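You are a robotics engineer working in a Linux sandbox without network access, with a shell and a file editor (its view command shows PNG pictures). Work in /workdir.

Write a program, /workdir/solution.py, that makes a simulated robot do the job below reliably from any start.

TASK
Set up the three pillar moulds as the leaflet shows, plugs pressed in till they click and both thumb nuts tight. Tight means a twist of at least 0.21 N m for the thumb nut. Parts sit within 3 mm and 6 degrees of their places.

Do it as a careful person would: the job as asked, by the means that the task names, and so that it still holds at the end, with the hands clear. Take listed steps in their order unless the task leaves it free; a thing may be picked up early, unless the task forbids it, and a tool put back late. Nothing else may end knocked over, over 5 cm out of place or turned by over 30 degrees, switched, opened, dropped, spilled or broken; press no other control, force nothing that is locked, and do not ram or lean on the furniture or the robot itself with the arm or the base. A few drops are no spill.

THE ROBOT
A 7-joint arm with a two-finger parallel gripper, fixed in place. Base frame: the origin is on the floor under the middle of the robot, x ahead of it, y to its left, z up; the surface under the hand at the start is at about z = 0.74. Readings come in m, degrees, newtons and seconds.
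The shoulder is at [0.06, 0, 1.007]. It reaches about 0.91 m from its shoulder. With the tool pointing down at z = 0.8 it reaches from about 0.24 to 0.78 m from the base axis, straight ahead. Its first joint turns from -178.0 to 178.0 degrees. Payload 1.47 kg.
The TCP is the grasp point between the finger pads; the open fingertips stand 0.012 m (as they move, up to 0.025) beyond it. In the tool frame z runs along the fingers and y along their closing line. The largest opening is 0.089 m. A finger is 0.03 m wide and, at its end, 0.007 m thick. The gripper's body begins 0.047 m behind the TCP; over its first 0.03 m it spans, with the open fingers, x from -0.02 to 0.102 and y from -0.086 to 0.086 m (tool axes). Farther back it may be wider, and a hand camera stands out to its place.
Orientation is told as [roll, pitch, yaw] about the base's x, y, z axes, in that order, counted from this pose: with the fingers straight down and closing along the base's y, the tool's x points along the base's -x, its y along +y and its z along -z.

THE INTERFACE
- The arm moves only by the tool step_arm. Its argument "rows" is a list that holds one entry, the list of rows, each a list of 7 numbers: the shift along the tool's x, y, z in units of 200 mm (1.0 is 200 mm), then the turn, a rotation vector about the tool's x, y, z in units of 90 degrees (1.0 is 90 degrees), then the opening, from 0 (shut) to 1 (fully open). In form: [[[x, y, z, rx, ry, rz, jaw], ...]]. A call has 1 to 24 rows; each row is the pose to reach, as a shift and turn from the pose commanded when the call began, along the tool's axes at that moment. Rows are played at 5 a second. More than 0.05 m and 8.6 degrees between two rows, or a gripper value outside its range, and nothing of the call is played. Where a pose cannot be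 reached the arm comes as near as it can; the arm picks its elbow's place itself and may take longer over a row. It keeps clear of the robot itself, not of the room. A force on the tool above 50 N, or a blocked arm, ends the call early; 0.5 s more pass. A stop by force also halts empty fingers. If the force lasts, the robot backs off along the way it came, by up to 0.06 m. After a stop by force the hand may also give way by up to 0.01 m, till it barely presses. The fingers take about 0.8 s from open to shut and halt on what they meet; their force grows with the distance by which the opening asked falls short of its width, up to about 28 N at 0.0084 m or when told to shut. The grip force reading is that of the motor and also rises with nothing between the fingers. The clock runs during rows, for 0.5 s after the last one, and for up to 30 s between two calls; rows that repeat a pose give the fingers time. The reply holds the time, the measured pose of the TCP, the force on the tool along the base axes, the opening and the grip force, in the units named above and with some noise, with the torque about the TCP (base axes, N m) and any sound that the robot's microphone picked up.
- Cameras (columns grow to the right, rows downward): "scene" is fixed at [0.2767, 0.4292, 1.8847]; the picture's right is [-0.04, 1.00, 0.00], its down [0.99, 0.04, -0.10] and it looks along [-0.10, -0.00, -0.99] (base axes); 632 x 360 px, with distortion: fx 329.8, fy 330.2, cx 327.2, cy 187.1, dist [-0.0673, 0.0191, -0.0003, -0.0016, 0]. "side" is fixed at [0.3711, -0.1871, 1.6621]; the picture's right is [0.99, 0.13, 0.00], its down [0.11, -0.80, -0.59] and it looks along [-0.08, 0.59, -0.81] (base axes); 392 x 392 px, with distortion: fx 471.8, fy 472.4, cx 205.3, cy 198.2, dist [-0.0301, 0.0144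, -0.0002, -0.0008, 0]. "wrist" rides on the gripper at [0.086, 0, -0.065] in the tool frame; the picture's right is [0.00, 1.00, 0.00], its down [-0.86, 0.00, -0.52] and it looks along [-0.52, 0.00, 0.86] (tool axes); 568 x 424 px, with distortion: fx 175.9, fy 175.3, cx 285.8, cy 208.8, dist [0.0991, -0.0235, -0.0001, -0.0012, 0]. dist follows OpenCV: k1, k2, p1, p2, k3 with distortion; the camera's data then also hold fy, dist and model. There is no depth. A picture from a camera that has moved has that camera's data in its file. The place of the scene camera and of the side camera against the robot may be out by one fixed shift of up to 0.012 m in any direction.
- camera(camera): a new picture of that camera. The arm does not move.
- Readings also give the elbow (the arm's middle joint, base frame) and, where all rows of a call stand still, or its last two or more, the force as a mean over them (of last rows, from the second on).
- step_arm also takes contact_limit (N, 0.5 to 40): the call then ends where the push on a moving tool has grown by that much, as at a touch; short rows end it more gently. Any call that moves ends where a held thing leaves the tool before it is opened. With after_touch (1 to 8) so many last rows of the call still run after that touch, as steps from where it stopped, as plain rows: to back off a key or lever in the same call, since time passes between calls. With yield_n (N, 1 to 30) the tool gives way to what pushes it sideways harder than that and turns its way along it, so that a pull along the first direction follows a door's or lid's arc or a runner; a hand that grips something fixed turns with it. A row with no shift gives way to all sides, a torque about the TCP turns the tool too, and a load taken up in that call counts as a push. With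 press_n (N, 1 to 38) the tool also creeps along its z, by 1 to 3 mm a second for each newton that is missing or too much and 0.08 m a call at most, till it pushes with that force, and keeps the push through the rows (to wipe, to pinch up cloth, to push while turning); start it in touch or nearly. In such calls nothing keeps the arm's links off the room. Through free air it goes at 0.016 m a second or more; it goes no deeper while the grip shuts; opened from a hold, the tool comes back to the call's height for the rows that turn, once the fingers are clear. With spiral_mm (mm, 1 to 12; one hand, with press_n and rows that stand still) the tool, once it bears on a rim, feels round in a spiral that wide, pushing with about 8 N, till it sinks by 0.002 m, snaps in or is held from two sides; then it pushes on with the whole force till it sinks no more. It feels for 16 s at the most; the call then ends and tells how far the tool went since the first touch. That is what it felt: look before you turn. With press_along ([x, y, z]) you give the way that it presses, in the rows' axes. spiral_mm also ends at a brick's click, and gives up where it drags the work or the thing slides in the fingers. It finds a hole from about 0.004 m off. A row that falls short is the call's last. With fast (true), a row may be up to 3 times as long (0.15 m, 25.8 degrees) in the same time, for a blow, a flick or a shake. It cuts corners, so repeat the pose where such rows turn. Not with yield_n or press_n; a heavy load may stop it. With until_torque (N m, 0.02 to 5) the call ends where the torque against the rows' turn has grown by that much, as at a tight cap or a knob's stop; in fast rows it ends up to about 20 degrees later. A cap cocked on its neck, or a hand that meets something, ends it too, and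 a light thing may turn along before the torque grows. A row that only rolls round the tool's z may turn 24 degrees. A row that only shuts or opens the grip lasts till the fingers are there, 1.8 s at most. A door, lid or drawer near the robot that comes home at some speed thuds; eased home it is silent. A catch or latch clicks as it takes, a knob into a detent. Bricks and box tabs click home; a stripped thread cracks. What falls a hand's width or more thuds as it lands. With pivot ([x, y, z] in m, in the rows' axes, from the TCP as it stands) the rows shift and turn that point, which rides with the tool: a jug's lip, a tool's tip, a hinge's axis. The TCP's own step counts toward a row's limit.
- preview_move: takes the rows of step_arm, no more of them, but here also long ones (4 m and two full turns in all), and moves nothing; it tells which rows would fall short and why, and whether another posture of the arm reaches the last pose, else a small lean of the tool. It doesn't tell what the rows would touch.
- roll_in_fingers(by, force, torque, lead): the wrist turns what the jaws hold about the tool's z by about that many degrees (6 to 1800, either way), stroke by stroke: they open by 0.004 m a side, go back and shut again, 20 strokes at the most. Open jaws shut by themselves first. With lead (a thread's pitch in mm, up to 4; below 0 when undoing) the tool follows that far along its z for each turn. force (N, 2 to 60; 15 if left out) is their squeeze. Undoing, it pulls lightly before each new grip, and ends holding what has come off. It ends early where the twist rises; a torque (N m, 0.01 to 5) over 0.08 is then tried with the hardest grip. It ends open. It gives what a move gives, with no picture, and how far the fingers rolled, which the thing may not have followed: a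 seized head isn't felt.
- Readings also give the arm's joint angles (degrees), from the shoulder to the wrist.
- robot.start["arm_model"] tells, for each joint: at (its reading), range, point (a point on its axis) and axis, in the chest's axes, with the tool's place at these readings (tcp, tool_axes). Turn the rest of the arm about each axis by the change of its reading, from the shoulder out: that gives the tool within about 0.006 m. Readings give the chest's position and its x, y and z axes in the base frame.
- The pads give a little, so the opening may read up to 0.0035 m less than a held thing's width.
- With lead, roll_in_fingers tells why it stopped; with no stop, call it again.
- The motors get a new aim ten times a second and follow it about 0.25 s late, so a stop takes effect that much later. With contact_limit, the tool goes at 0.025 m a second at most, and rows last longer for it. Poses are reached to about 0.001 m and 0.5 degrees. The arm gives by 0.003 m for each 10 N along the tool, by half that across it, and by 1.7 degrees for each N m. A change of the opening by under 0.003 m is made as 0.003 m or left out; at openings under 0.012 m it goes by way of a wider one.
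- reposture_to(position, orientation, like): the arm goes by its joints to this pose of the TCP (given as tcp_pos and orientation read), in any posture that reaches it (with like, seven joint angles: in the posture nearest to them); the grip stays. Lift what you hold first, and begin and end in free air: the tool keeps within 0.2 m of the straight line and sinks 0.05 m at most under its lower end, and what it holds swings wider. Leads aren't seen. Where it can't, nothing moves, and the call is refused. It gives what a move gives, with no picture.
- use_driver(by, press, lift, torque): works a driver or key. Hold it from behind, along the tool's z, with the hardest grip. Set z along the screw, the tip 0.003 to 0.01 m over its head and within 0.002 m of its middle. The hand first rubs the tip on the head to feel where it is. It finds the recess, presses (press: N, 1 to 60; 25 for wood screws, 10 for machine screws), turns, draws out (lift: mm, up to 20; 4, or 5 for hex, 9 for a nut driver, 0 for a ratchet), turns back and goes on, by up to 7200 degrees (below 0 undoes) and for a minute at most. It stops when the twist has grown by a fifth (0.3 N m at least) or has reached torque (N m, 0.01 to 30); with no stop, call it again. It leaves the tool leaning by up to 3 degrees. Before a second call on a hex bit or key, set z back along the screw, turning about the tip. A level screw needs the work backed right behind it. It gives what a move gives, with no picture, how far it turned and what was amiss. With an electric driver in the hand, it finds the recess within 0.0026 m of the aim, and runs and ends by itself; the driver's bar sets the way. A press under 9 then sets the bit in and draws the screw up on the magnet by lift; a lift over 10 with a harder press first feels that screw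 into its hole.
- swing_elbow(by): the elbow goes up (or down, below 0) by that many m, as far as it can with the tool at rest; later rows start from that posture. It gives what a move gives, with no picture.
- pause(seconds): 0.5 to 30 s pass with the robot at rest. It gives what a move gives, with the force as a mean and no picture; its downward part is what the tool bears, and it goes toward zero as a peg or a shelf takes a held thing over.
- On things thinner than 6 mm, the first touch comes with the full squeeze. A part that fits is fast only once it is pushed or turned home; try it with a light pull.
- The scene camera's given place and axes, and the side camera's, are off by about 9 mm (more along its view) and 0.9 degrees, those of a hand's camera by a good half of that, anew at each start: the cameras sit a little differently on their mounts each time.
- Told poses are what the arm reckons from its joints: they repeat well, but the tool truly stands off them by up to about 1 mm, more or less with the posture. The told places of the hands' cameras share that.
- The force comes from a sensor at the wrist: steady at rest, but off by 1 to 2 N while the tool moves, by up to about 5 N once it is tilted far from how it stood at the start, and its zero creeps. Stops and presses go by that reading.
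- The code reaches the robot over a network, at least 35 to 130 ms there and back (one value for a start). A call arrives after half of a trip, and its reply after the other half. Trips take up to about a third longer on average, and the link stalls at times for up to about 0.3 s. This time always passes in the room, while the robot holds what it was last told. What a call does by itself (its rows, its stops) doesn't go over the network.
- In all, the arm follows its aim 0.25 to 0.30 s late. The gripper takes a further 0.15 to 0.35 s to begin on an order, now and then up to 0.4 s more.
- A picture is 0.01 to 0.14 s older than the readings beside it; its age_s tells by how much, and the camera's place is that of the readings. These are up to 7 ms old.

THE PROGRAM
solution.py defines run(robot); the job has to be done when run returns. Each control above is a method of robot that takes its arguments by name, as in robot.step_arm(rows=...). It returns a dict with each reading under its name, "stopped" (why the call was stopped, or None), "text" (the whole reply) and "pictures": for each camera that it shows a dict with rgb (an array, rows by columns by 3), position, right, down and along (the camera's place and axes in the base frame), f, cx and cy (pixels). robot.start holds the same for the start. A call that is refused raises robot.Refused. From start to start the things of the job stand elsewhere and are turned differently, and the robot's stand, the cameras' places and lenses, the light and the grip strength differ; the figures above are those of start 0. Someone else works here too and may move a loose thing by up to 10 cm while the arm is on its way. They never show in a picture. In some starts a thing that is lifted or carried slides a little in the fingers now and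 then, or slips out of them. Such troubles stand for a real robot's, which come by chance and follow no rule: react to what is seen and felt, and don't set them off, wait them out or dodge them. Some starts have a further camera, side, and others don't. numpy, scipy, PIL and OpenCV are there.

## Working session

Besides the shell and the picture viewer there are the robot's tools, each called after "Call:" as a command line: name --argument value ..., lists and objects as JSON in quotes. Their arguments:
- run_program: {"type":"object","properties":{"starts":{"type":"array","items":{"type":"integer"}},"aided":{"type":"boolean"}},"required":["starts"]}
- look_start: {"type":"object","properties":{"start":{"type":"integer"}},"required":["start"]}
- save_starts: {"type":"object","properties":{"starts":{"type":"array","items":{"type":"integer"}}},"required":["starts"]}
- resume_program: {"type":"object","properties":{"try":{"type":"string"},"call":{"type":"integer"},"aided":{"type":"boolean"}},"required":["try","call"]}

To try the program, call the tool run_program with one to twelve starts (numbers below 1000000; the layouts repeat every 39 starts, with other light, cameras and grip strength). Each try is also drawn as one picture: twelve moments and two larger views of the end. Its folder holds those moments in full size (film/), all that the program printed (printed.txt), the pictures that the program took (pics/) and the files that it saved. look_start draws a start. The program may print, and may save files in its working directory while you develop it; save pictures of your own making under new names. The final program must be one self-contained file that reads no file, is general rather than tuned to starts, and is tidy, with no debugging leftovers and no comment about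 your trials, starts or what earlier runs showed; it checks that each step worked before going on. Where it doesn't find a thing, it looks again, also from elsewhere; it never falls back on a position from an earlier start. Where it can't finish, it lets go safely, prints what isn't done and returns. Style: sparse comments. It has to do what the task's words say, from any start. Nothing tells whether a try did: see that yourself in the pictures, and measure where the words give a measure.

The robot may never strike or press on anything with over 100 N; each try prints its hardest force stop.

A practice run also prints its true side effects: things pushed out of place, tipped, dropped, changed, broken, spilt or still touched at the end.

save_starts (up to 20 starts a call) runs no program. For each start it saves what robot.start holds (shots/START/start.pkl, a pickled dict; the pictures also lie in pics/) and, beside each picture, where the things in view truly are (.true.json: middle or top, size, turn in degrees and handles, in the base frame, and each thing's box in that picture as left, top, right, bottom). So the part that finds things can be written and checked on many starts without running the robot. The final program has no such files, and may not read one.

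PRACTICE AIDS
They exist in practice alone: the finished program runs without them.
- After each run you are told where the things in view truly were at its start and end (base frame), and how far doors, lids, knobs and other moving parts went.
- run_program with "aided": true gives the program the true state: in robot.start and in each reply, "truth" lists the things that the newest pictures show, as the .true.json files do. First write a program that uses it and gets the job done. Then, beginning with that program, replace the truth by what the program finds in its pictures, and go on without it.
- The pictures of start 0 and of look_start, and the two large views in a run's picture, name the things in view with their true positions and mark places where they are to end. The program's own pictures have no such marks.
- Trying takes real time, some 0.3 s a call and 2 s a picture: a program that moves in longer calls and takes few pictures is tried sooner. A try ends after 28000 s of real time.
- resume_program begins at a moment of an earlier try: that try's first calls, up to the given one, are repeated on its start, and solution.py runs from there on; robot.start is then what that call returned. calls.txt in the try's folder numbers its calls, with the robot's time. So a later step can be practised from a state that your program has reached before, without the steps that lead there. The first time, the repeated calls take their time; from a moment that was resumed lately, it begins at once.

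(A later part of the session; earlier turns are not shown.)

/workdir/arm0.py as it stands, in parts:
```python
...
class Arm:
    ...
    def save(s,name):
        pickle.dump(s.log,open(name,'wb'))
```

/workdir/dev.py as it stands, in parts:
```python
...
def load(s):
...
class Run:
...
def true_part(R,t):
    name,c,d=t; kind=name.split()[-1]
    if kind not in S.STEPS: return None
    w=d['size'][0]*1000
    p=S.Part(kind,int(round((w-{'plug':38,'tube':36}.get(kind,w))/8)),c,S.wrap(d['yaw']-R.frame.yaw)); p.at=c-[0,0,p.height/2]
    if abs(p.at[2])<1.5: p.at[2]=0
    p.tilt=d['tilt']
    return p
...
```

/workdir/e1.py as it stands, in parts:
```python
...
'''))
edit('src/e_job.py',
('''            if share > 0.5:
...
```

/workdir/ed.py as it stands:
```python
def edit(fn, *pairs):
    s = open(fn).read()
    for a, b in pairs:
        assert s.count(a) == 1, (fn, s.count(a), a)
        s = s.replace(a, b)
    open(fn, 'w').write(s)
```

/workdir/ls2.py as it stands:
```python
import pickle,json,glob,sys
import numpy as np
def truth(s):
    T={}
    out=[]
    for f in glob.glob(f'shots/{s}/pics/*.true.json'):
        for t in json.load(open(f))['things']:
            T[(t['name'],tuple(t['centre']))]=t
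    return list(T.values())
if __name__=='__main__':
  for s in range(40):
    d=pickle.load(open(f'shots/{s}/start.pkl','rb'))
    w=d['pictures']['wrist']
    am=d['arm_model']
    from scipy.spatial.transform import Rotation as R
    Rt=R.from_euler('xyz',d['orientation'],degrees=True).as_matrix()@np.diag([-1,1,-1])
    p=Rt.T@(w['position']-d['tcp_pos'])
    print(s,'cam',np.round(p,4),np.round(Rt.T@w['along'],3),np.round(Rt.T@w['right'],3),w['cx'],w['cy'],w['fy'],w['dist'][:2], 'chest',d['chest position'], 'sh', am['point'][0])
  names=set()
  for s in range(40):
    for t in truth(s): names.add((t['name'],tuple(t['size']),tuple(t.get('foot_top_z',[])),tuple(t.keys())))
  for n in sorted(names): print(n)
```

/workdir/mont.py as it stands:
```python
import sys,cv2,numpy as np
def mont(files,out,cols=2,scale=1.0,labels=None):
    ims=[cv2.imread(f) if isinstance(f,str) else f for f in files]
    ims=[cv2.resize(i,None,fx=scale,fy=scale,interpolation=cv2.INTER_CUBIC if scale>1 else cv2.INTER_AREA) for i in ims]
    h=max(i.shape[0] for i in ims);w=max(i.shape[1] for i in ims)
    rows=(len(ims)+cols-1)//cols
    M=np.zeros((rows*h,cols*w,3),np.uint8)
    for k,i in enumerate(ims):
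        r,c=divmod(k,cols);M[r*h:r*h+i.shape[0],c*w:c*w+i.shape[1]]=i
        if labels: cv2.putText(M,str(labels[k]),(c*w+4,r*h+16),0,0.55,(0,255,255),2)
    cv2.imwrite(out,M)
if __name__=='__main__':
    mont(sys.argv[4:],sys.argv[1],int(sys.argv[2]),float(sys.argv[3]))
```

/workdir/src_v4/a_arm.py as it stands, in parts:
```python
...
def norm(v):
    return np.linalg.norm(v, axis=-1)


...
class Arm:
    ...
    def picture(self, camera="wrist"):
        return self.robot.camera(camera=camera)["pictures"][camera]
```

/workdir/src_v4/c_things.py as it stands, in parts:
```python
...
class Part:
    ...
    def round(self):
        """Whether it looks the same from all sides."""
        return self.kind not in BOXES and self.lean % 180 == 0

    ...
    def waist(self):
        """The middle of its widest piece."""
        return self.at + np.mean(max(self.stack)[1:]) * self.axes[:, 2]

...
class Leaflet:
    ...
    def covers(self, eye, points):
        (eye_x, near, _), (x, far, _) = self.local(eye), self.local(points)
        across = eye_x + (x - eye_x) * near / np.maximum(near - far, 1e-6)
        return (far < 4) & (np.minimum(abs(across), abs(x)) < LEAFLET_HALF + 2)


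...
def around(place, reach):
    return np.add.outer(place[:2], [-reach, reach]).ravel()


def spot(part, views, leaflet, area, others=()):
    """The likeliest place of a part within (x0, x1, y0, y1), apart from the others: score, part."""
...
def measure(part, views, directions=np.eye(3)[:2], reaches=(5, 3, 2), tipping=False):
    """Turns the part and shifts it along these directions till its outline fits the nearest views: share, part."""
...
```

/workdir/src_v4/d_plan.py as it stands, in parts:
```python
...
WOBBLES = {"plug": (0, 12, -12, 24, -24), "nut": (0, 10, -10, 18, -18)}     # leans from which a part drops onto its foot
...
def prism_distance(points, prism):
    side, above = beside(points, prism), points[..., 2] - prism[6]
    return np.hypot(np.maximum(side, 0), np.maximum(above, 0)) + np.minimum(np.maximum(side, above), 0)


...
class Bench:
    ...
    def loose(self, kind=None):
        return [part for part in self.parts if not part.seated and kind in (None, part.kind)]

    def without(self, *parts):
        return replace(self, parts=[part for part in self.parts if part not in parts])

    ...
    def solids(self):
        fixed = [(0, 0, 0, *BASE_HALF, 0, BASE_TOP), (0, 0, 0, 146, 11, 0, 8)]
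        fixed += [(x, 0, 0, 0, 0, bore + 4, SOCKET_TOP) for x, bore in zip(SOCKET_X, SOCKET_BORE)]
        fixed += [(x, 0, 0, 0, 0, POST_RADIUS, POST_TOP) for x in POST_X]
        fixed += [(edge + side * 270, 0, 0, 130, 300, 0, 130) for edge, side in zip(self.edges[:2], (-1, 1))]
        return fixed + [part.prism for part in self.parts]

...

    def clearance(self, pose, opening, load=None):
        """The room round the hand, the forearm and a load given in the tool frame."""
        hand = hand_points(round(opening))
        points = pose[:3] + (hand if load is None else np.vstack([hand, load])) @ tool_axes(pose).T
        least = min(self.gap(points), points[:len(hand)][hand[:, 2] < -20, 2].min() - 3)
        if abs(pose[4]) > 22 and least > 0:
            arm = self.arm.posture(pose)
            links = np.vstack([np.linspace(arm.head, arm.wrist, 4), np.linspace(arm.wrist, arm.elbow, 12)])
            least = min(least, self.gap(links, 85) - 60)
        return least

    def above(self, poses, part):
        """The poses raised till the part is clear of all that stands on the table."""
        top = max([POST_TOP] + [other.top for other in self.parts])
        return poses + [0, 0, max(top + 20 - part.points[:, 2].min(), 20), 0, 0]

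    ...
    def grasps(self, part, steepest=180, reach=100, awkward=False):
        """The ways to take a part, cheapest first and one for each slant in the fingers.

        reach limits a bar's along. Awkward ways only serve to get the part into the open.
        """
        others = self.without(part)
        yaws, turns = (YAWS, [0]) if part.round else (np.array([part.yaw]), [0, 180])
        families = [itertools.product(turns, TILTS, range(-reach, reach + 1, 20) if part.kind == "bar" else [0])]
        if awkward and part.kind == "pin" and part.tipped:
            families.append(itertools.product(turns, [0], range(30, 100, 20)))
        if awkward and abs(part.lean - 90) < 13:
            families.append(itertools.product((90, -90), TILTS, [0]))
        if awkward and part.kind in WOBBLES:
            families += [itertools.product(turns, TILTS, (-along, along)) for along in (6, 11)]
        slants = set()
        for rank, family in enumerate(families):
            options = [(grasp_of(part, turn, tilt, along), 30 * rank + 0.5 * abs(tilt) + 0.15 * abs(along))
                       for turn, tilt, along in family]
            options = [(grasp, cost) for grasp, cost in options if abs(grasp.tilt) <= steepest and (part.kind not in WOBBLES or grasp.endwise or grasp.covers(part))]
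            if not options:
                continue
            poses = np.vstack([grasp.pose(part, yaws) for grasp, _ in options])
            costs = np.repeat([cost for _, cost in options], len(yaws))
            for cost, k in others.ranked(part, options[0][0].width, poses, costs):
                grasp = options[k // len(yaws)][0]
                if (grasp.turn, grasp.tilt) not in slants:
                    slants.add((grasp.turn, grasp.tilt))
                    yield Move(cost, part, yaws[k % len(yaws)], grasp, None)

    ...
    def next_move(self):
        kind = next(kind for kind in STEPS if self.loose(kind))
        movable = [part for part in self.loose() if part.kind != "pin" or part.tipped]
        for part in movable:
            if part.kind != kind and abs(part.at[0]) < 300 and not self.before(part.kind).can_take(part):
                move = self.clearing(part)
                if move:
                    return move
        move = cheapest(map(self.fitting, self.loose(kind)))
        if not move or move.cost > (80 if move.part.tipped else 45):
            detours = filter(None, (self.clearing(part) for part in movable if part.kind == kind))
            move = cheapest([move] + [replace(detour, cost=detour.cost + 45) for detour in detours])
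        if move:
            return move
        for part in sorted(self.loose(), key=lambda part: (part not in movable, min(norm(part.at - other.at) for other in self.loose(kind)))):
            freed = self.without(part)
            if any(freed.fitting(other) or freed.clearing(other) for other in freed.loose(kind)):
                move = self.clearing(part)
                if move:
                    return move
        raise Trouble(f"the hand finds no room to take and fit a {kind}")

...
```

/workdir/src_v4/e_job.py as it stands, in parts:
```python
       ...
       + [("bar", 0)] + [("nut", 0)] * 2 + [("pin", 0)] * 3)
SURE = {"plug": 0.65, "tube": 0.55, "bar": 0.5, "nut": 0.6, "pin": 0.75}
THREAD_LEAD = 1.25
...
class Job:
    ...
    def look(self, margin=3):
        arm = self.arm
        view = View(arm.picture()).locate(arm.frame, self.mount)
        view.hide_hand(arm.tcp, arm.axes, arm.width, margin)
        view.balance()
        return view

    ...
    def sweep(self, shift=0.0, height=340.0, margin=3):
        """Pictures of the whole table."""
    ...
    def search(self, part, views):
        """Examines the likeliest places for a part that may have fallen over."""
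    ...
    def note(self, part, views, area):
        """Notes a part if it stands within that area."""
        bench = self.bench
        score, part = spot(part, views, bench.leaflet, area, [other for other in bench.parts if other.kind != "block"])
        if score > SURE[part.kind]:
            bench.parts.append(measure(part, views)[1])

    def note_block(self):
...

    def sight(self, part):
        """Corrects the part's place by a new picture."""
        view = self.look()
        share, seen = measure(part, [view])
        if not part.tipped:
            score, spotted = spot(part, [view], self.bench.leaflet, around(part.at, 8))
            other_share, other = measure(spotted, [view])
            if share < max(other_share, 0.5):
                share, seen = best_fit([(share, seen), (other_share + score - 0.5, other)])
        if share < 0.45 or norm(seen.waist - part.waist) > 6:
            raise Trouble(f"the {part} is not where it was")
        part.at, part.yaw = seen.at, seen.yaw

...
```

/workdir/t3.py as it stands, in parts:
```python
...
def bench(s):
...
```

View /tmp/m263.png

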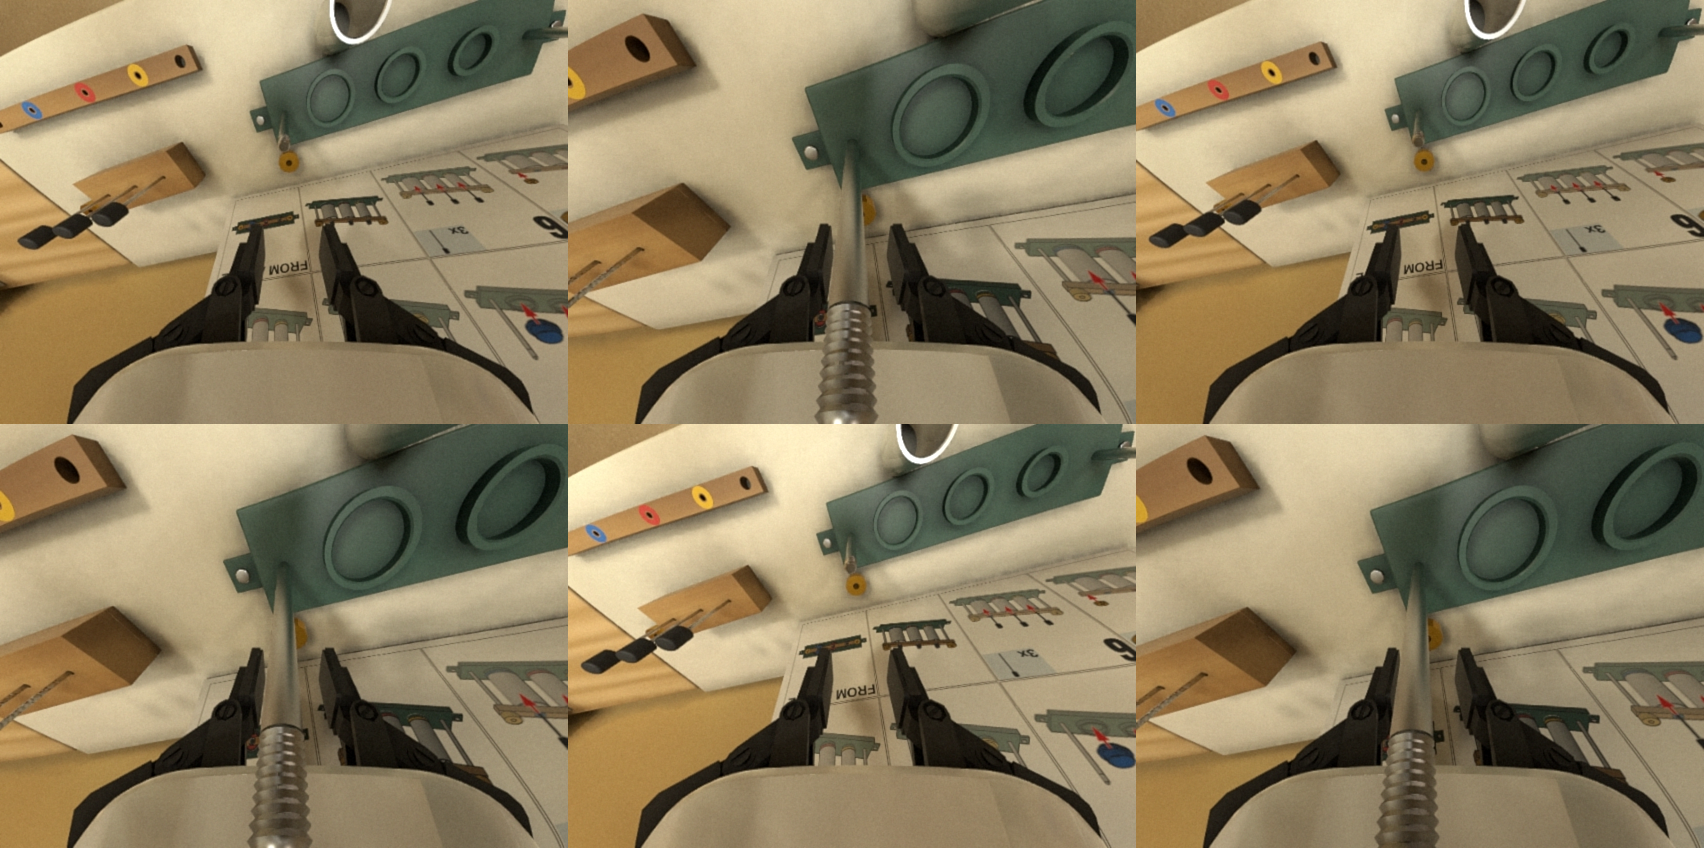

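```bash
cd /workdir && ls src && python - <<'E'
from ed import edit
import glob
plan=[f for f in glob.glob('src/*.py') if 'def clearance' in open(f).read()][0]
job=[f for f in glob.glob('src/*.py') if 'def sight' in open(f).read()][0]
edit(plan,('''    def above(self, poses, part):
''','''    def hides(self, part, eye):
        """Whether other things cover much of a part's upper side, as seen from eye."""
        points = part.points
        rays = np.linspace(points[points[:, 2] >= part.waist[2]], eye, 120)
        gaps = [prism_distance(rays, prism) for prism in self.without(part).solids()]
        return (np.min(gaps, (0, 1)) < 0).mean() > 0.3

    def above(self, poses, part):
'''))
edit(job,('''        """Corrects the part's place by a new picture."""
        view = self.look()
''','''        """Corrects the part's place by a new picture, unless something stands in front of it."""
        view = self.look()
        if self.bench.hides(part, view.position):
            return
'''))
E
./mk.sh; cat mk.sh; grep -h "truly, at the start" -r runs/*start224*/ 2>/dev/null | head -2; ls -d runs/*_start{29,68,107,146,185,224} 2>/dev/null
```

```text
a_arm.py
b_view.py
c_things.py
d_plan.py
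e_job.py
x_awk.py
x_drop.py
x_survey.py
z_dev.py
#!/bin/bash
cd /workdir; cat src/[a-w]_*.py > sol.py; cat sol.py src/z_dev.py > solution.py; python3 -m py_compile solution.py && python3 -m pyflakes sol.py 2>/dev/null
runs/018_start29
runs/022_start29
runs/027_start107
runs/033_start224
```

View /workdir/runs/039_start269/film.png

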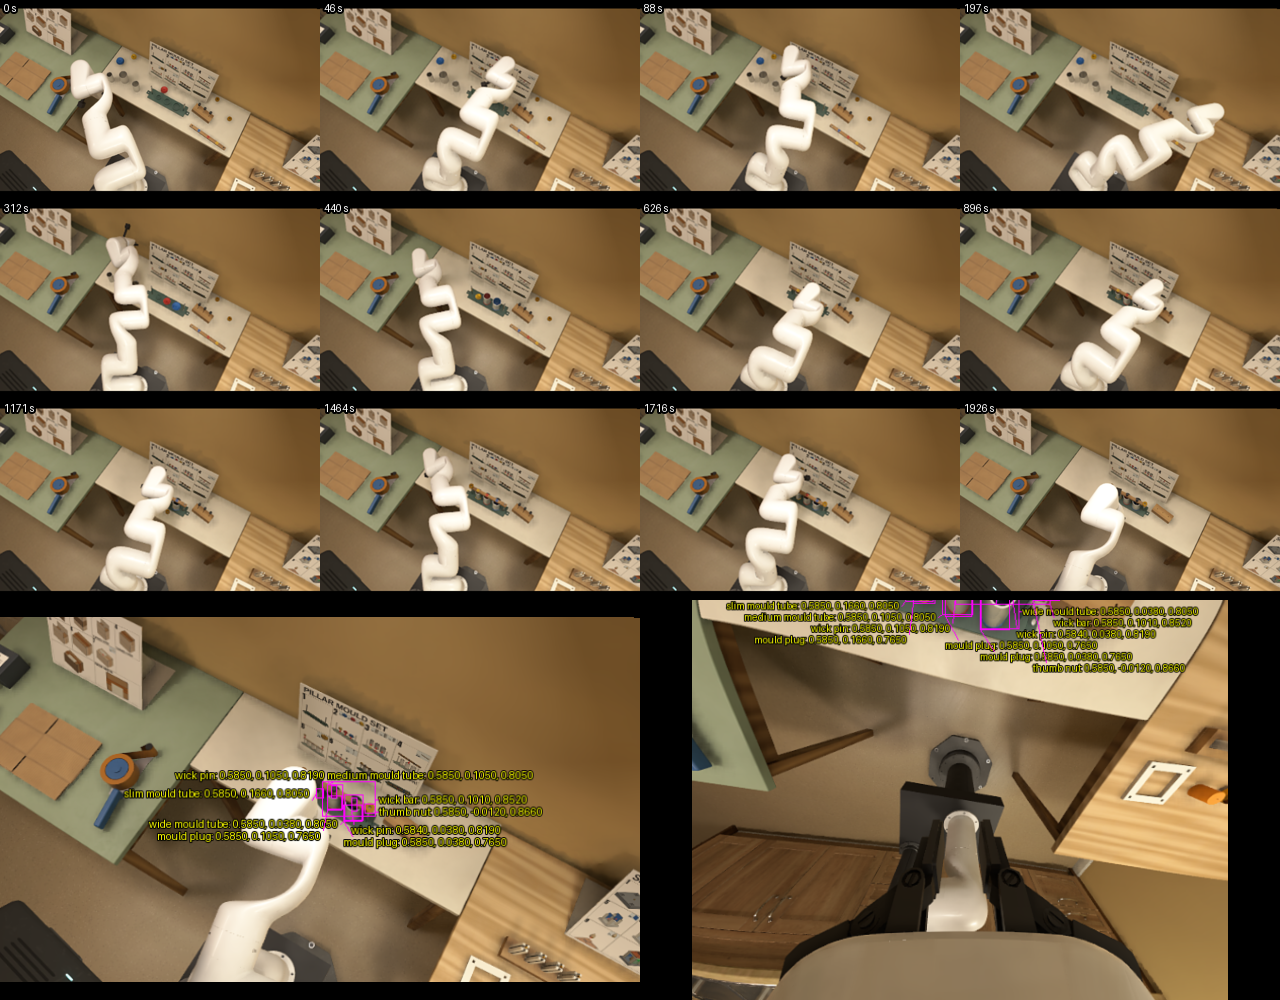

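Call:
run_program --starts '[263]' --aided true

```text
start 263: the program ran to its end; ended at 1156 s after 431 calls; force stops 0; side effects: none; picture: runs/040_start263/film.png
truly, at the start (base frame, m): slim mould tube middle [0.235, 0.375, 0.78], turned -32.0 degrees; wick pin middle [0.447, 0.275, 0.806], turned 139.0 degrees; medium mould tube middle [0.029, 0.694, 0.78], turned -113.0 degrees; wick pin middle [0.478, 0.249, 0.806], turned 139.0 degrees; wide mould tube middle [0.111, 0.763, 0.78], turned -18.0 degrees; wick pin middle [0.508, 0.222, 0.806], turned 139.0 degrees; wick bar middle [0.409, 0.184, 0.747], turned -45.0 degrees; mould plug middle [0.14, 0.44, 0.752], turned -48.0 degrees; mould plug middle [0.061, 0.549, 0.752], turned 30.0 degrees; mould plug middle [0.088, 0.638, 0.752], turned 48.0 degrees; thumb nut middle [0.581, 0.188, 0.747], turned -83.0 degrees; thumb nut middle [0.362, 0.403, 0.747], turned 36.0 degrees
truly, at the end (base frame, m): slim mould tube middle [0.19, 0.496, 0.805], turned -5.0 degrees; wick pin middle [0.28, 0.406, 0.819], turned 144.0 degrees; medium mould tube middle [0.233, 0.453, 0.805], turned -108.0 degrees; wick pin middle [0.233, 0.453, 0.819], turned 144.0 degrees; wide mould tube middle [0.281, 0.405, 0.805], turned 42.0 degrees; wick pin middle [0.189, 0.496, 0.819], turned 144.0 degrees; wick bar middle [0.237, 0.449, 0.852], turned -45.0 degrees; mould plug middle [0.19, 0.496, 0.765], turned 20.0 degrees; mould plug middle [0.233, 0.453, 0.765], turned 48.0 degrees; mould plug middle [0.281, 0.405, 0.765], turned 125.0 degrees; thumb nut middle [0.158, 0.528, 0.867], turned 174.0 degrees; thumb nut middle [0.316, 0.37, 0.866], turned -98.0 degrees; mould leaflet middle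 [0.351, 0.54, 0.89], turned -46.0 degrees
Setback: the red plug is not where it was.
Setback: stopped in row 4: the held thing left the tool; the commanded pose is now the measured one.
Done.
t 1156 cpu 105
```

```bash
cd /workdir && grep -n "" runs/038_start252/trace.txt | grep -v "^[0-9]*: *\.#" | awk -F: '{print}' | grep -A75 -m1 TROUBLE | grep -v " cam " | cut -c1-150 | head -70; awk 'length>125' sol.py | wc -l; awk 'length>135 {print FILENAME": "FNR": "length}' src/[a-e]_*.py
```

```text
141:      TROUBLE the yellow plug is not where it was
142:> back_off
144:> straighten
146:  !#70 t100 repo  p[  31.5 -148.2  399.9  101.8   -0.1] w40.0 F[0.  0.1 0. ] T0.00 q[59 -2 -1  1]  
147:  !#71 t100 repo  p[  31.5 -148.2  400.1  101.8   -0.1] w40.0 F[ 0.2 -0.1  0. ] T0.00 q[58  0  0  0]  
148:> sweep
150:  !#73 t105 swin {'by': 0.2} p[415.6 -20.6 247.7  52.5  21.1] w40.0 F[-0.3  0.2  0.5] T0.00 q[ 34 -26  -2   2]  {'out of reach, approached': 'row 
153:  !#76 t108 swin {'by': 0.2} p[274.8 -23.6 253.5  66.4  16.2] w40.0 F[-0.3  0.   0.4] T0.00 q[ 43 -20  -8   6]  {'out of reach, approached': 'row 
165:> take_stock [7]
166:  = spot (0.00 yellow plug[-204.6   12.     0.   120. ])
167:  = spot (0.95 blue plug[-44.7 -92.9   0.    0. ])
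168:  = measure (0.98 blue plug[-44.2 -92.8   0.    0. ])
169:  = spot (0.96 wide tube[-337.4  -21.1    0.     0. ])
170:  = measure (0.68 wide tube[-337.5  -21.1    0.     0. ])
171:  = spot (0.96 medium tube[-262.    91.2    0.     0. ])
172:  = measure (0.73 medium tube[-261.8   91.3    0.     0. ])
173:  = spot (0.97 slim tube[-438.2   42.9    0.     0. ])
174:  = measure (0.70 slim tube[-438.    42.9    0.     0. ])
175:  = spot (0.90 bar[441.7 -56.3   0.   11. ])
176:  = measure (0.99 bar[441.1 -57.3   0.   11.4])
177:  = spot (0.87 pin[319.3  26.4   8.    0. ])
178:  = measure (0.99 pin[319.9  26.2   8.    0. ])
179:  = spot (0.86 pin[239.6  30.3   8.    0. ])
180:  = measure (0.91 pin[240.4  30.1   8.    0. ])
181:  = spot (0.84 pin[279.6  28.3   8.    0. ])
182:  = measure (0.94 pin[280.3  28.1   8.    0. ])
183:  = spot (0.20 nut[410.2  18.4   0.    0. ])
184:  = spot (0.54 nut[247.3 -49.3   0.    0. ])
185:  = spot (0.94 yellow plug[-291.2   37.6    0.     0. ])
186:  = measure (0.98 yellow plug[-292.1   37.8    0.     0. ])
187:  = spot (0.54 nut[248.8 -48.4   0.    0. ])
188:  = spot (0.54 nut[248.8 -48.4   0.    0. ])
189:  > examine yellow plug[-292.1   37.8    0.     0. ] [-292.1   37.8    0. ]
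190:    > look_round [-292.1   37.8   34.3]
192:      !#89 t129 step {'contact_limit': 5} p[-292.4   39.    86.2   90.1  -10.2] w40.0 F[-0.1 -0.1  0.2] q[78  5  3 36]  
195:      !#92 t134 swin {'by': 0.2} p[-293.    37.1  176.2  209.9  -10.2] w40.0 F[-0.2  0.   0.1] T0.00 q[ 72  21 -23 -67]  {'out of reach, approache
196:      !#93 t140 step {'contact_limit': 5} p[-293.6   36.8   86.7  209.9  -10.2] w40.0 F[-0.3  0.   0.2] q[ 72  20 -26 -63]  
200:      !#97 t151 step {'contact_limit': 5} p[-290.    38.2  125.1    0.1   -9.9] w40.0 F[ 0.3 -0.2 -0.2] q[ 89  -9  16 116]  
202:    = spot_tipped [-291.1   40.8   18.8]
203:    = recognise (0.91 yellow plug[-292.6   38.1    0.     0. ])
204:  > search nut[0. 0. 0. 0.] [7]
205:    = spot_tipped [-42.   54.   13.6]
206:    > examine nut[0. 0. 0. 0.] [-42.   54.   13.6]
207:      > look_round [-42.   54.   25.2]
210:        !#101 t168 swin {'by': 0.2} p[-43.1  53.4 177.1 239.8 -10.4] w40.0 F[0.  0.  0.1] T0.00 q[  99  -37   -4 -130]  {'out of reach, approached
211:        !#102 t173 step {'contact_limit': 5} p[-42.6  52.6  77.1 240.3 -10. ] w40.0 F[ 0.   0.1 -0.1] q[  96  -34    7 -137]  
215:        !#106 t187 step {'contact_limit': 5} p[-41.1  52.7 117.4 -45.2  -9.9] w40.0 F[ 0.1 -0.1  0. ] q[ 75 -16  15 138]  
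218:        !#109 t195 step {'contact_limit': 5} p[-44.6  50.5 119.6  44.9  29.8] w40.0 F[-0.6  0.1  0.3] q[ 82 -13 -42 102]  
220:      = spot_tipped [ 3.  59.  13.6]
221:      = recognise (0.13 nut[13.4 47.2  0.   0. ])
222:      = recognise (0.18 nut[ 9.5 33.4  0.   0. ])
223:    = spot_tipped [246.  -48.4  13.6]
224:    > examine nut[0. 0. 0. 0.] [246.  -48.4  13.6]
225:      > look_round [246.  -48.4  25.2]
227:        !#112 t208 swin {'by': 0.2} p[245.1 -48.6 176.3 119.7  -9.7] w40.0 F[-0.1 -0.1 -0.4] T-0.01 q[ 66 -38  -8 -43]  {'out of reach, approached
228:        !#113 t213 step {'contact_limit': 5} p[245.5 -47.4  76.7 120.2 -10. ] w40.0 F[-0.1  0.  -0.2] q[ 68 -42   1 -49]  
232:        !#117 t221 swin {'by': 0.2} p[246.7 -49.5 175.9 -45.1  -9.9] w40.0 F[ 0.2 -0.3 -0.1] T0.01 q[ 63 -42   3 109]  {'out of reach, approached'
233:        !#118 t226 step {'contact_limit': 5} p[247.1 -48.9  77.7 -45.1  -9.9] w40.0 F[ 0.2 -0.3 -0.1] q[ 63 -42  24  92]  
237:        !#122 t236 swin {'by': 0.2} p[244.9 -49.2 176.6 209.9 -10.2] w40.0 F[ 0.   0.2 -0.2] T0.00 q[  72  -44  -24 -121]  {'out of reach, approac
238:        !#123 t241 step {'contact_limit': 5} p[244.3 -49.1  77.1 209.9  -9.9] w40.0 F[-0.3  0.2 -0.2] q[  73  -47  -10 -131]  
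9
src/d_plan.py: 210: 165
src/d_plan.py: 346: 142
```

```bash
cd /workdir && grep -n "nut" runs/038_start252/trace.txt | grep -v "examine\|search" | cut -c1-130 | head -24; ls runs/038_start252/pics | grep png | sed -n 1,30p | tr '\n' ' '; for r in 037 038 033; do grep -h "= spot .* nut" runs/${r}_start*/trace.txt | awk '{print $3}' | tr -d '(' ; done | sort -n | awk '{a[int($1*10)]++} END{for(k=-1;k<=10;k++) print k/10, a[k]+0}'
```

```text
50:  = spot (0.57 nut[248.8 -48.4   0.    0. ])
51:  = spot (0.57 nut[248.8 -48.4   0.    0. ])
77:  = spot (0.85 nut[412.8  19.6   0.    0. ])
78:  = measure (0.87 nut[412.2  20.4   0.    0. ])
79:  = spot (0.62 nut[248.8 -48.4   0.    0. ])
80:  = measure (1.00 nut[249.3 -49.3   0.    0. ])
183:  = spot (0.20 nut[410.2  18.4   0.    0. ])
184:  = spot (0.54 nut[247.3 -49.3   0.    0. ])
187:  = spot (0.54 nut[248.8 -48.4   0.    0. ])
188:  = spot (0.54 nut[248.8 -48.4   0.    0. ])
221:      = recognise (0.13 nut[13.4 47.2  0.   0. ])
222:      = recognise (0.18 nut[ 9.5 33.4  0.   0. ])
229:        #114 cam TRUE thumb nut [249.9 -48.8   7. ] rel [ 8.6  2.9 69.3] tilt 0 yaw 168
234:        #119 cam TRUE thumb nut [249.9 -48.8   7. ] rel [14.  -1.8 69.3] tilt 0 yaw 168
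239:        #124 cam TRUE thumb nut [249.9 -48.8   7. ] rel [ 7.2 -3.  69.9] tilt 0 yaw 168
241:      = recognise (1.01 nut[249.6 -48.7   0.    0. ])
258:      = recognise (0.15 nut[ -5.7  69.2   3.8 309.7  30. ])
259:      = recognise (0.25 nut[-11.6  77.4   0.    0. ])
266:        #139 cam TRUE thumb nut [249.9 -48.8   7. ] rel [53.8 43.5 62.2] tilt 0 yaw 168
270:        #143 cam TRUE thumb nut [249.9 -48.8   7. ] rel [ 53.8 -43.3  61.7] tilt 0 yaw 168
275:        #148 cam TRUE thumb nut [249.9 -48.8   7. ] rel [-32.   43.6  77. ] tilt 0 yaw 168
277:      = recognise (0.24 nut[ 185.  -112.4   13.6   88.    90. ])
278:      = recognise (0.24 nut[ 183.1 -126.1    0.     0. ])
295:      = recognise (0.16 nut[ 405.1 -132.6    0.     0. ])
000_scene.png 000_side.png 000_wrist.png 005_wrist.png 008_wrist.png 010_wrist.png 013_wrist.png 015_wrist.png 019_wrist.png 021_wrist.png 023_wrist.png 025_wrist.png 028_wrist.png 030_wrist.png 032_wrist.png 035_wrist.png 037_wrist.png 039_wrist.png 043_wrist.png 046_wrist.png 050_wrist.png 053_wrist.png 057_wrist.png 060_wrist.png 064_wrist.png 067_wrist.png 074_wrist.png 077_wrist.png 080_wrist.png 089_wrist.png -0.1 0
0 1
0.1 0
0.2 2
0.3 1
0.4 8
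0.5 12
0.6 29
0.7 49
0.8 105
0.9 152
1 0
```

```bash
cd /workdir && python - <<'E'
from PIL import Image
fs=['074','077','080']
W=Image.new('RGB',(568*3,424))
for i,f in enumerate(fs):
    W.paste(Image.open(f'runs/038_start252/pics/{f}_wrist.png'),(568*(i%3),0))
W.save('/tmp/m252.png')
E
sed -n 1,30p t33.py | cut -c1-160
```

```text
from t8 import *
from dataclasses import replace
b=rbench('035_start233')
pin=[p for p in b.loose('pin') if p.tipped][0]
g=S.grasp_of(pin,0,0,50)
orig=S.Bench.grasps
def forced(self,part,*a,**k):
    if part is pin: yield S.Move(0,pin,pin.yaw,g,None)
    else: yield from orig(self,part,*a,**k)
S.Bench.grasps=forced
for n in ('easy','passable'):
    def w(f,n=n):
        def h(self,x):
            r=f(self,x); print(n,bool(r),(x.goal if n=='passable' else x).at.round()); return r
        return h
    setattr(S.Bench,n,w(getattr(S.Bench,n)))
m=b.clearing(pin); print(m)
S.Bench.grasps=orig
```

View /tmp/m252.png

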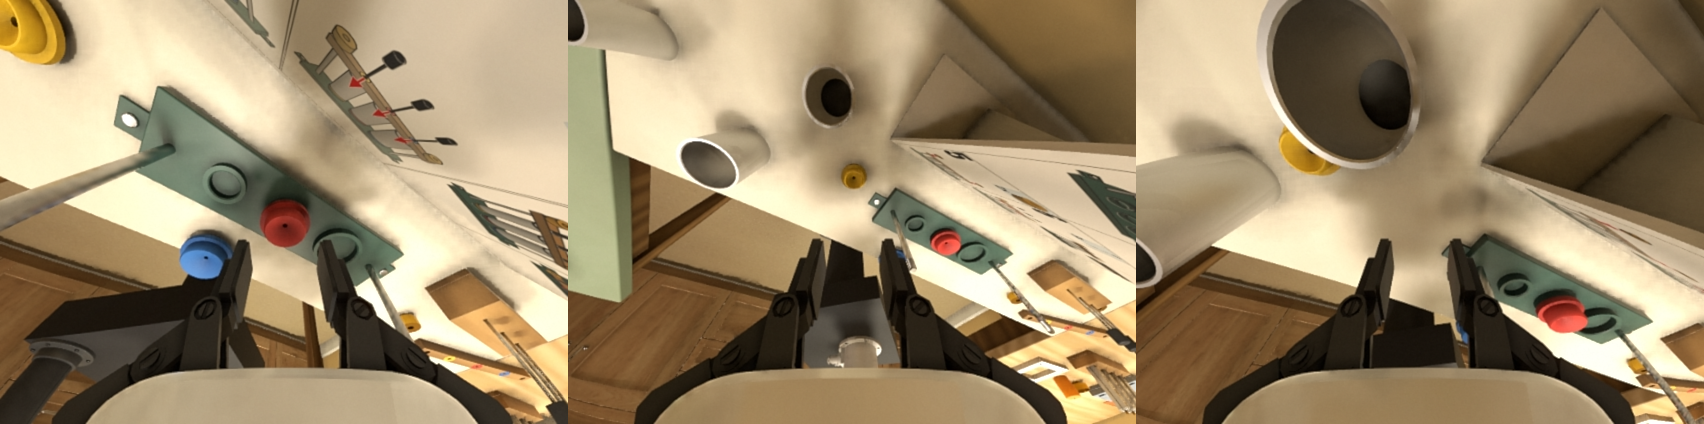

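```bash
cd /workdir && ls runs/038_start252/pics | grep png | sed -n 30,36p | tr '\n' ' '; python - <<'E'
from PIL import Image
import glob
fs=sorted(glob.glob('runs/038_start252/pics/*_wrist.png'))
fs=[f for f in fs if int(f.split('/')[-1][:3])>=89][:2]
W=Image.new('RGB',(568*2,424))
for i,f in enumerate(fs):
    W.paste(Image.open(f),(568*(i%3),0))
W.save('/tmp/m252.png')
E
cat t8.py | cut -c1-200 | head -30
```

```text
089_wrist.png 092_wrist.png 094_wrist.png 097_wrist.png 099_wrist.png 101_wrist.png 104_wrist.png from dev import *
def rbench(name):
    R=Run(name); s=int(name.split('start')[1])
    class Rb: start=pickle.load(open(f'shots/{s%39}/start.pkl','rb'))
    arm=S.Arm(Rb); arm.frame=R.frame
    return S.Bench(arm,R.leaflet,R.edges,[S.Part(**p) for p in R.bench[4]])
def plan(b,sc=1.0):
    im=np.full((int(420*sc),int(1060*sc),3),255,np.uint8); px=lambda p:np.int32(np.stack([(p[...,0]+530)*sc,(260-p[...,1])*sc],-1))
    l,r,f,k=b.edges; cv2.polylines(im,[px(np.array([[l,f],[r,f],[r,k],[l,k]]))],True,(150,150,150))
    g=S.plane_grid(np.arange(-530,530,1/sc),260-np.arange(0,420,1/sc),0)[:im.shape[0],:im.shape[1]]
    for p in b.solids()[:7]+b.solids()[9:]: im[S.beside(g,p)<0]=(200,200-int(p[6]),200-int(p[6]))
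    cv2.polylines(im,[px(b.leaflet.face([-210,210],[0,300]).reshape(-1,3)[[0,1,3,2]])],True,(0,0,255))
    for p in b.loose(): cv2.putText(im,p.kind[:2]+str(p.size),tuple(px(p.at)),0,.4,(0,0,0))
    return im
if __name__=='__main__':
    ims=[]
    for s,kind in ((4,'bar'),(17,'nut'),(29,'nut'),(35,'plug')):
        b=rbench(f'018_start{s}'); ims.append(plan(b,.6)); print(s,'shoulder',b.arm.shoulder)
        for p in b.loose(kind):
            print(' ',p,p.at,p.yaw,'dist',S.norm((p.at-b.arm.shoulder)[:2]).round(),[(round(g.yaw),g.tilt,g.along,round(g.cost)) for g in b.grasps(p,S.TILTS)])
    cv2.imwrite('o.png',np.vstack([np.hstack(ims[:2]),np.hstack(ims[2:])]))
```

View /tmp/m252.png

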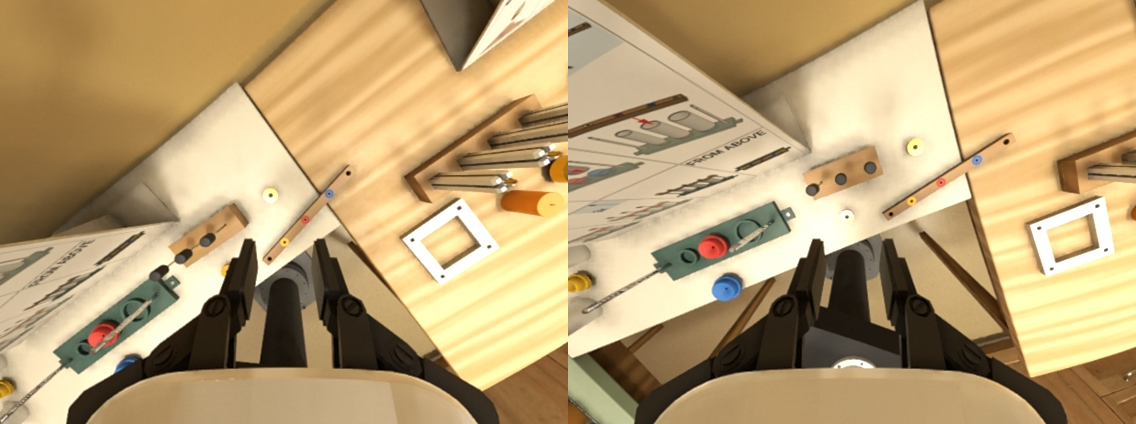

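```bash
cd /workdir && cat dev.py | cut -c1-220; nproc
```

```text
import pickle,glob,os,sys,time,re
import numpy as np, cv2
from mont import mont
np.set_printoptions(precision=2,suppress=True,linewidth=170)
def build():
    src=''.join(open(f).read() for f in sorted(glob.glob('/workdir/src/[a-w]_*.py')))
    open('/workdir/sol.py','w').write(src)
build()
import sol as S
from ls2 import truth
def survey(s):
    f=sorted(glob.glob(f'runs/*_start{s}/log.pkl'))[0]
    o,y,L=pickle.load(open(f,'rb'))
    return S.Frame(o,y),L
def draw(v,P,sc=2,col=(0,255,255),im=None,px=False):
    if im is None: im=cv2.resize(v.lens['rgb'][...,::-1],None,fx=sc,fy=sc,interpolation=cv2.INTER_CUBIC)
    for u in (P if px else v.project(P)).reshape(-1,2):
        if abs(u).max()<2000: cv2.circle(im,(int((u[0]+.5)*sc),int((u[1]+.5)*sc)),1,col,-1)
    return im
def tool(r,frame):
    a=S.Arm.__new__(S.Arm); a.reply=r; a.frame=frame
    return a.tcp,a.axes,a.width
def load(s):
    fr,L=survey(s)
    L=[l for l in L if l[0] in('base','survey')]
    V=[S.View(c) for t_,k,c,r in L]
    a,b=S.spot_base(V[0])[1],S.spot_base(V[4])[1]
    fr=S.Frame((a.origin+b.origin)/2,(a.yaw+b.yaw)/2)
    for v,l in zip(V,L): v.locate(fr).hide_hand(*tool(l[3],fr),12)
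    f,m,sh=S.calibrate(V,fr)
    for v,l in zip(V,L): v.free[:]=1; v.locate(f,m).hide_hand(*tool(l[3],f))
    return f,m,sh,V,L
def true_parts(s,f):
    out={}
    for t in truth(s%39):
        n=t['name']; p=f.point(np.array(t['centre'])*1000); y=S.wrap(t['yaw']-f.yaw)
        if 'plug' in n: k='plug%d'%int(np.argmin(abs(np.array([38,46,54])-1000*max(t['size'][:2]))))
        elif 'tube' in n: k='tube%d'%['slim','medium','wide'].index(n.split()[0])
        elif n in('thumb nut','wick pin','wick bar','pin block'): k=n.split()[1]
        elif n=='mould leaflet': k='leaflet'
        else: continue
        out.setdefault(k,[]).append((p,y))
    return out
import functools
def cached(s):
    fn=f'cache/{s}.pkl'
    if not os.path.exists(fn):
        f,m,sh,V,L=load(s); os.makedirs('cache',exist_ok=True); pickle.dump((f.origin,f.yaw,m),open(fn,'wb'))
    o,y,m=pickle.load(open(fn,'rb')); f=S.Frame(o,y)
    L=[l for l in survey(s)[1] if l[0] in('base','survey')]
    V=[S.View(l[2]).locate(f,m) for l in L]
    for v,l in zip(V,L): v.hide_hand(*tool(l[3],f)); v.balance()
    return f,m,V,L
COL=[(0,200,255),(0,0,255),(255,80,0),(0,90,160),(0,160,0),(255,0,255),(0,0,0),(160,160,0),(120,120,255),(255,180,120),(120,120,120),(0,255,0),(128,0,128)]
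def scatter(D,fx,xr,yr,size=800):
    im=np.full((size,size,3),255,np.uint8)
    px=lambda x,y:(int((x-xr[0])/(xr[1]-xr[0])*size),int(size-(y-yr[0])/(yr[1]-yr[0])*size))
    for r,ax in ((xr,0),(yr,1)):
        st=10**np.floor(np.log10((r[1]-r[0])/3))
        for g in np.arange(np.ceil(r[0]/st)*st,r[1],st):
            a,b=(px(g,yr[0]),px(g,yr[1])) if ax==0 else (px(xr[0],g),px(xr[1],g))
            cv2.line(im,a,b,(220,220,220)); cv2.putText(im,'%.2g'%(g if abs(g)>1e-9 else 0),(a[0]+2,a[1]-3),0,.4,(0,0,0))
    for i,(k,a) in enumerate(D.items()):
        for x,y in zip(*fx(a)): cv2.circle(im,px(x,y),1,COL[i%13],-1)
        cv2.putText(im,k,(size-80,20+16*i),0,.55,COL[i%13],2)
    return im
class Run:
    def __init__(s,name):
        s.log,s.bench=pickle.load(open(f'runs/{name}/log.pkl','rb'))
        s.cams={l[0]:l for l in s.log if l[1]=='cam'}
        o,y,s.mount=list(s.cams.values())[-1][5]; s.frame=S.Frame(o,y)
        if s.bench: s.leaflet=S.Leaflet(s.bench[0],s.bench[1]); s.edges=s.bench[2]
    def view(s,n,margin=3):
        l=s.cams[n]; v=S.View(l[2]['wrist']).locate(s.frame,s.mount); v.tool=tool(l[3],s.frame); v.hide_hand(*v.tool,margin); v.balance(); v.n=n
        v.truth=[(t['name'],s.frame.point(np.array(t['centre'])*1000),t) for t in l[4].get('truth',[]) if 'centre' in t]
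        return v
def crop(v,at,outlines=(),half=45,sc=5,reach=None):
    c=v.project(np.array(at,float)); x0,y0=int(c[0]-half),int(c[1]-half)
    M=np.array([[sc,0,-sc*(x0-.5)-.5],[0,sc,-sc*(y0-.5)-.5]]); im=cv2.warpAffine(v.lens['rgb'][...,::-1].copy(),M,(2*half*sc,2*half*sc),flags=cv2.INTER_CUBIC)
    for k,o in enumerate(outlines):
        o=o[o[:,9:].any(1)] if o.shape[1]>3 else o
        for u in v.project(o[:,:3]): cv2.circle(im,tuple(np.int32(np.round(M@[*u,1]))),1,[(0,255,0),(255,0,255),(255,255,0)][k%3],-1)
    return im
def true_part(R,t):
    name,c,d=t; kind=name.split()[-1]
    if kind not in S.STEPS: return None
    w=d['size'][0]*1000
    p=S.Part(kind,int(round((w-{'plug':38,'tube':36}.get(kind,w))/8)),c,S.wrap(d['yaw']-R.frame.yaw)); p.at=c-[0,0,p.height/2]
    if abs(p.at[2])<1.5: p.at[2]=0
    p.tilt=d['tilt']
    return p
def nearest(R,v):
    return min([p for p in (true_part(R,t) for t in v.truth) if p],key=lambda p:S.norm(p.at+[0,0,S.GRIP_Z[p.kind]+25]-v.tool[0]))
2
```

```bash
cd /workdir && cat > t37.py <<'E'
from dev import *
import sys,json
from dataclasses import replace
out=[]
for d in sorted(glob.glob('runs/03[1278]_start*')+glob.glob('runs/033_start*'))[int(sys.argv[1])::2]:
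    name=d.split('/')[1]
    try: R=Run(name)
    except Exception as e: continue
    ns=sorted(R.cams); ns=[n for n in ns if 'wrist' in R.cams[n][2]]
    tr=open(d+'/trace.txt').read()
    m=re.search(r'> sweep(.*?)= calibrate',tr,re.S)
    ids=[int(x) for x in re.findall(r'#(\d+) cam',m.group(1))]
    V=[R.view(n,12) for n in ids]
    T={}
    for v in V:
        for t in v.truth:
            p=true_part(R,t)
            if p: T[(p.kind,tuple(np.round(p.at[:2]/15)))]=p
    T=list(T.values())
    for p in T:
        if p.kind!='nut': continue
        q=S.Part('nut',0,np.zeros(3))
        sc,f=S.spot(q,V,R.leaflet,S.around(p.at,8)); sh,g=S.measure(f,V)
        out.append(('T',name,sc,sh,S.norm((g.at-p.at)[:2])))
    others=[p for p in T if p.kind!='pin']
    for k in range(3):
        sc,f=S.spot(S.Part('nut',0,np.zeros(3)),V,R.leaflet,R.edges,others); sh,g=S.measure(f,V)
        out.append(('F',name,sc,sh,f.at[:2].round().tolist())); others.append(f)
pickle.dump(out,open(f'/tmp/t37_{sys.argv[1]}.pkl','wb'))
E
(python t37.py 0 & python t37.py 1; wait) 2>&1 | tail -5
python - <<'E'
import pickle
o=sum((pickle.load(open(f'/tmp/t37_{k}.pkl','rb')) for k in (0,1)),[])
T=sorted([x for x in o if x[0]=='T'],key=lambda x:x[2]); F=[x for x in o if x[0]=='F']
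print(len(T),len(F))
for x in T[:12]: print(x[1],'%.2f %.2f err %.1f'%x[2:])
print('true min share',sorted(round(x[3],2) for x in T)[:12])
for x in sorted(F,key=lambda x:-x[2])[:6]+sorted(F,key=lambda x:-x[3])[:6]: print('F',x[1],'%.2f %.2f'%x[2:4],x[4])
E
```

```text
120 180
038_start252 0.19 0.69 err 0.5
038_start252 0.56 0.91 err 0.5
037_start237 0.58 0.81 err 1.1
031_start167 0.62 0.86 err 0.2
038_start256 0.71 0.81 err 0.4
032_start213 0.71 0.84 err 0.2
032_start205 0.72 1.00 err 1.3
033_start222 0.77 0.84 err 1.5
037_start245 0.77 0.89 err 0.3
038_start250 0.80 0.98 err 1.1
031_start171 0.80 0.97 err 2.0
033_start217 0.81 0.97 err 0.6
true min share [np.float64(0.69), np.float64(0.72), np.float64(0.8), np.float64(0.81), np.float64(0.81), np.float64(0.84), np.float64(0.84), np.float64(0.85), np.float64(0.86), np.float64(0.86), np.float64(0.86), np.float64(0.86)]
F 037_start239 0.56 0.09 [468.0, -97.0]
F 033_start224 0.51 0.09 [-470.0, -98.0]
F 038_start248 0.49 0.06 [-470.0, -99.0]
F 032_start208 0.48 0.08 [-470.0, -98.0]
F 038_start247 0.48 0.07 [-469.0, -98.0]
F 033_start228 0.48 0.07 [-470.0, -96.0]
F 032_start215 0.45 0.19 [-470.0, -98.0]
F 038_start251 0.29 0.16 [374.0, -99.0]
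F 031_start171 0.38 0.15 [-469.0, -96.0]
F 038_start249 0.40 0.15 [-469.0, -96.0]
F 033_start223 0.29 0.14 [150.0, -38.0]
F 033_start219 0.41 0.13 [-469.0, -97.0]
```

```bash
cd /workdir && python - <<'E'
from ed import edit
edit('src/e_job.py',('''        """Notes a part if it stands within that area."""
        bench = self.bench
        score, part = spot(part, views, bench.leaflet, area, [other for other in bench.parts if other.kind != "block"])
        if score > SURE[part.kind]:
            bench.parts.append(measure(part, views)[1])
''','''        """Notes a part if it stands within that area. Glare may bleach a nut, so its outline decides."""
        bench, nut = self.bench, part.kind == "nut"
        taken = [other for other in bench.parts if other.kind != "block"]
        for _ in range(4 if nut else 1):
            score, spotted = spot(part, views, bench.leaflet, area, taken)
            share, seen = measure(spotted, views)
            if score > 0 and (share if nut else score) > SURE[part.kind]:
                return bench.parts.append(seen)
            taken.append(spotted)
'''),('"nut": 0.6, "pin": 0.75','"nut": 0.55, "pin": 0.75'))
edit('src/d_plan.py',('''            options = [(grasp, cost) for grasp, cost in options if abs(grasp.tilt) <= steepest and (part.kind not in WOBBLES or grasp.endwise or grasp.covers(part))]
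''','''            options = [(grasp, cost) for grasp, cost in options if abs(grasp.tilt) <= steepest
                       and (part.kind not in WOBBLES or grasp.endwise or grasp.covers(part))]
'''),('''        for part in sorted(self.loose(), key=lambda part: (part not in movable, min(norm(part.at - other.at) for other in self.loose(kind)))):
''','''        wanted = np.array([part.at for part in self.loose(kind)])
        for part in sorted(self.loose(), key=lambda part: (part not in movable, norm(wanted - part.at).min())):
'''))
for f in ('src/c_things.py','src/d_plan.py'):
    s=open(f).read().rstrip('\n')+'\n'
    open(f,'w').write(s)
for f in ('src/d_plan.py','src/e_job.py'):
    s='\n\n'+open(f).read().lstrip('\n')
    open(f,'w').write(s)
E
./mk.sh; cp sol.py solution.py; grep -c Spy solution.py; grep -n -B3 "^# ------" solution.py | grep -v "^--" | cut -c1-70 | head -40; awk 'length>128 {print FNR": "$0}' solution.py
```

```text
0
89-        return spin(self.yaw).T @ axes
90-
91-
92:# ---------------------------------------------------------------- 
136-                     block_points((70, 98, -12, 12, -88), (30, 60,
137-
138-
139:# ----------------------------------------------------------------
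306-        return self.robot.camera(camera=camera)["pictures"][camera
307-
308-
309:# ----------------------------------------------------------------
472-    return values, (abs(misfit(values)) < 1.2).sum() / max(seen, 1
473-
474-
475:# ----------------------------------------------------------------
548-    return framed(values), values[:6], share
549-
550-
551:# ----------------------------------------------------------------
932-    return share, moved(values)
933-
934-
935:# ----------------------------------------------------------------
1358-        raise NoWay("there is no clear way for the hand")
1359-
1360-
1361:# ---------------------------------------------------------------
221:             dip = np.arccos(np.clip((distance ** 2 + self.forearm ** 2 - self.upper_arm ** 2) / (2 * distance * self.forearm), -1, 1))
```

```bash
cd /workdir && python - <<'E'
from ed import edit
edit('src/a_arm.py',('''            dip = np.arccos(np.clip((distance ** 2 + self.forearm ** 2 - self.upper_arm ** 2) / (2 * distance * self.forearm), -1, 1))
''','''            cosine = (distance ** 2 + self.forearm ** 2 - self.upper_arm ** 2) / (2 * distance * self.forearm)
            dip = np.arccos(np.clip(cosine, -1, 1))
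'''))
E
./mk.sh; cp sol.py solution.py; grep -c Spy solution.py; md5sum solution.py
```

```text
0
0404686d41c5e1ee723299549d4589c2  solution.py
```

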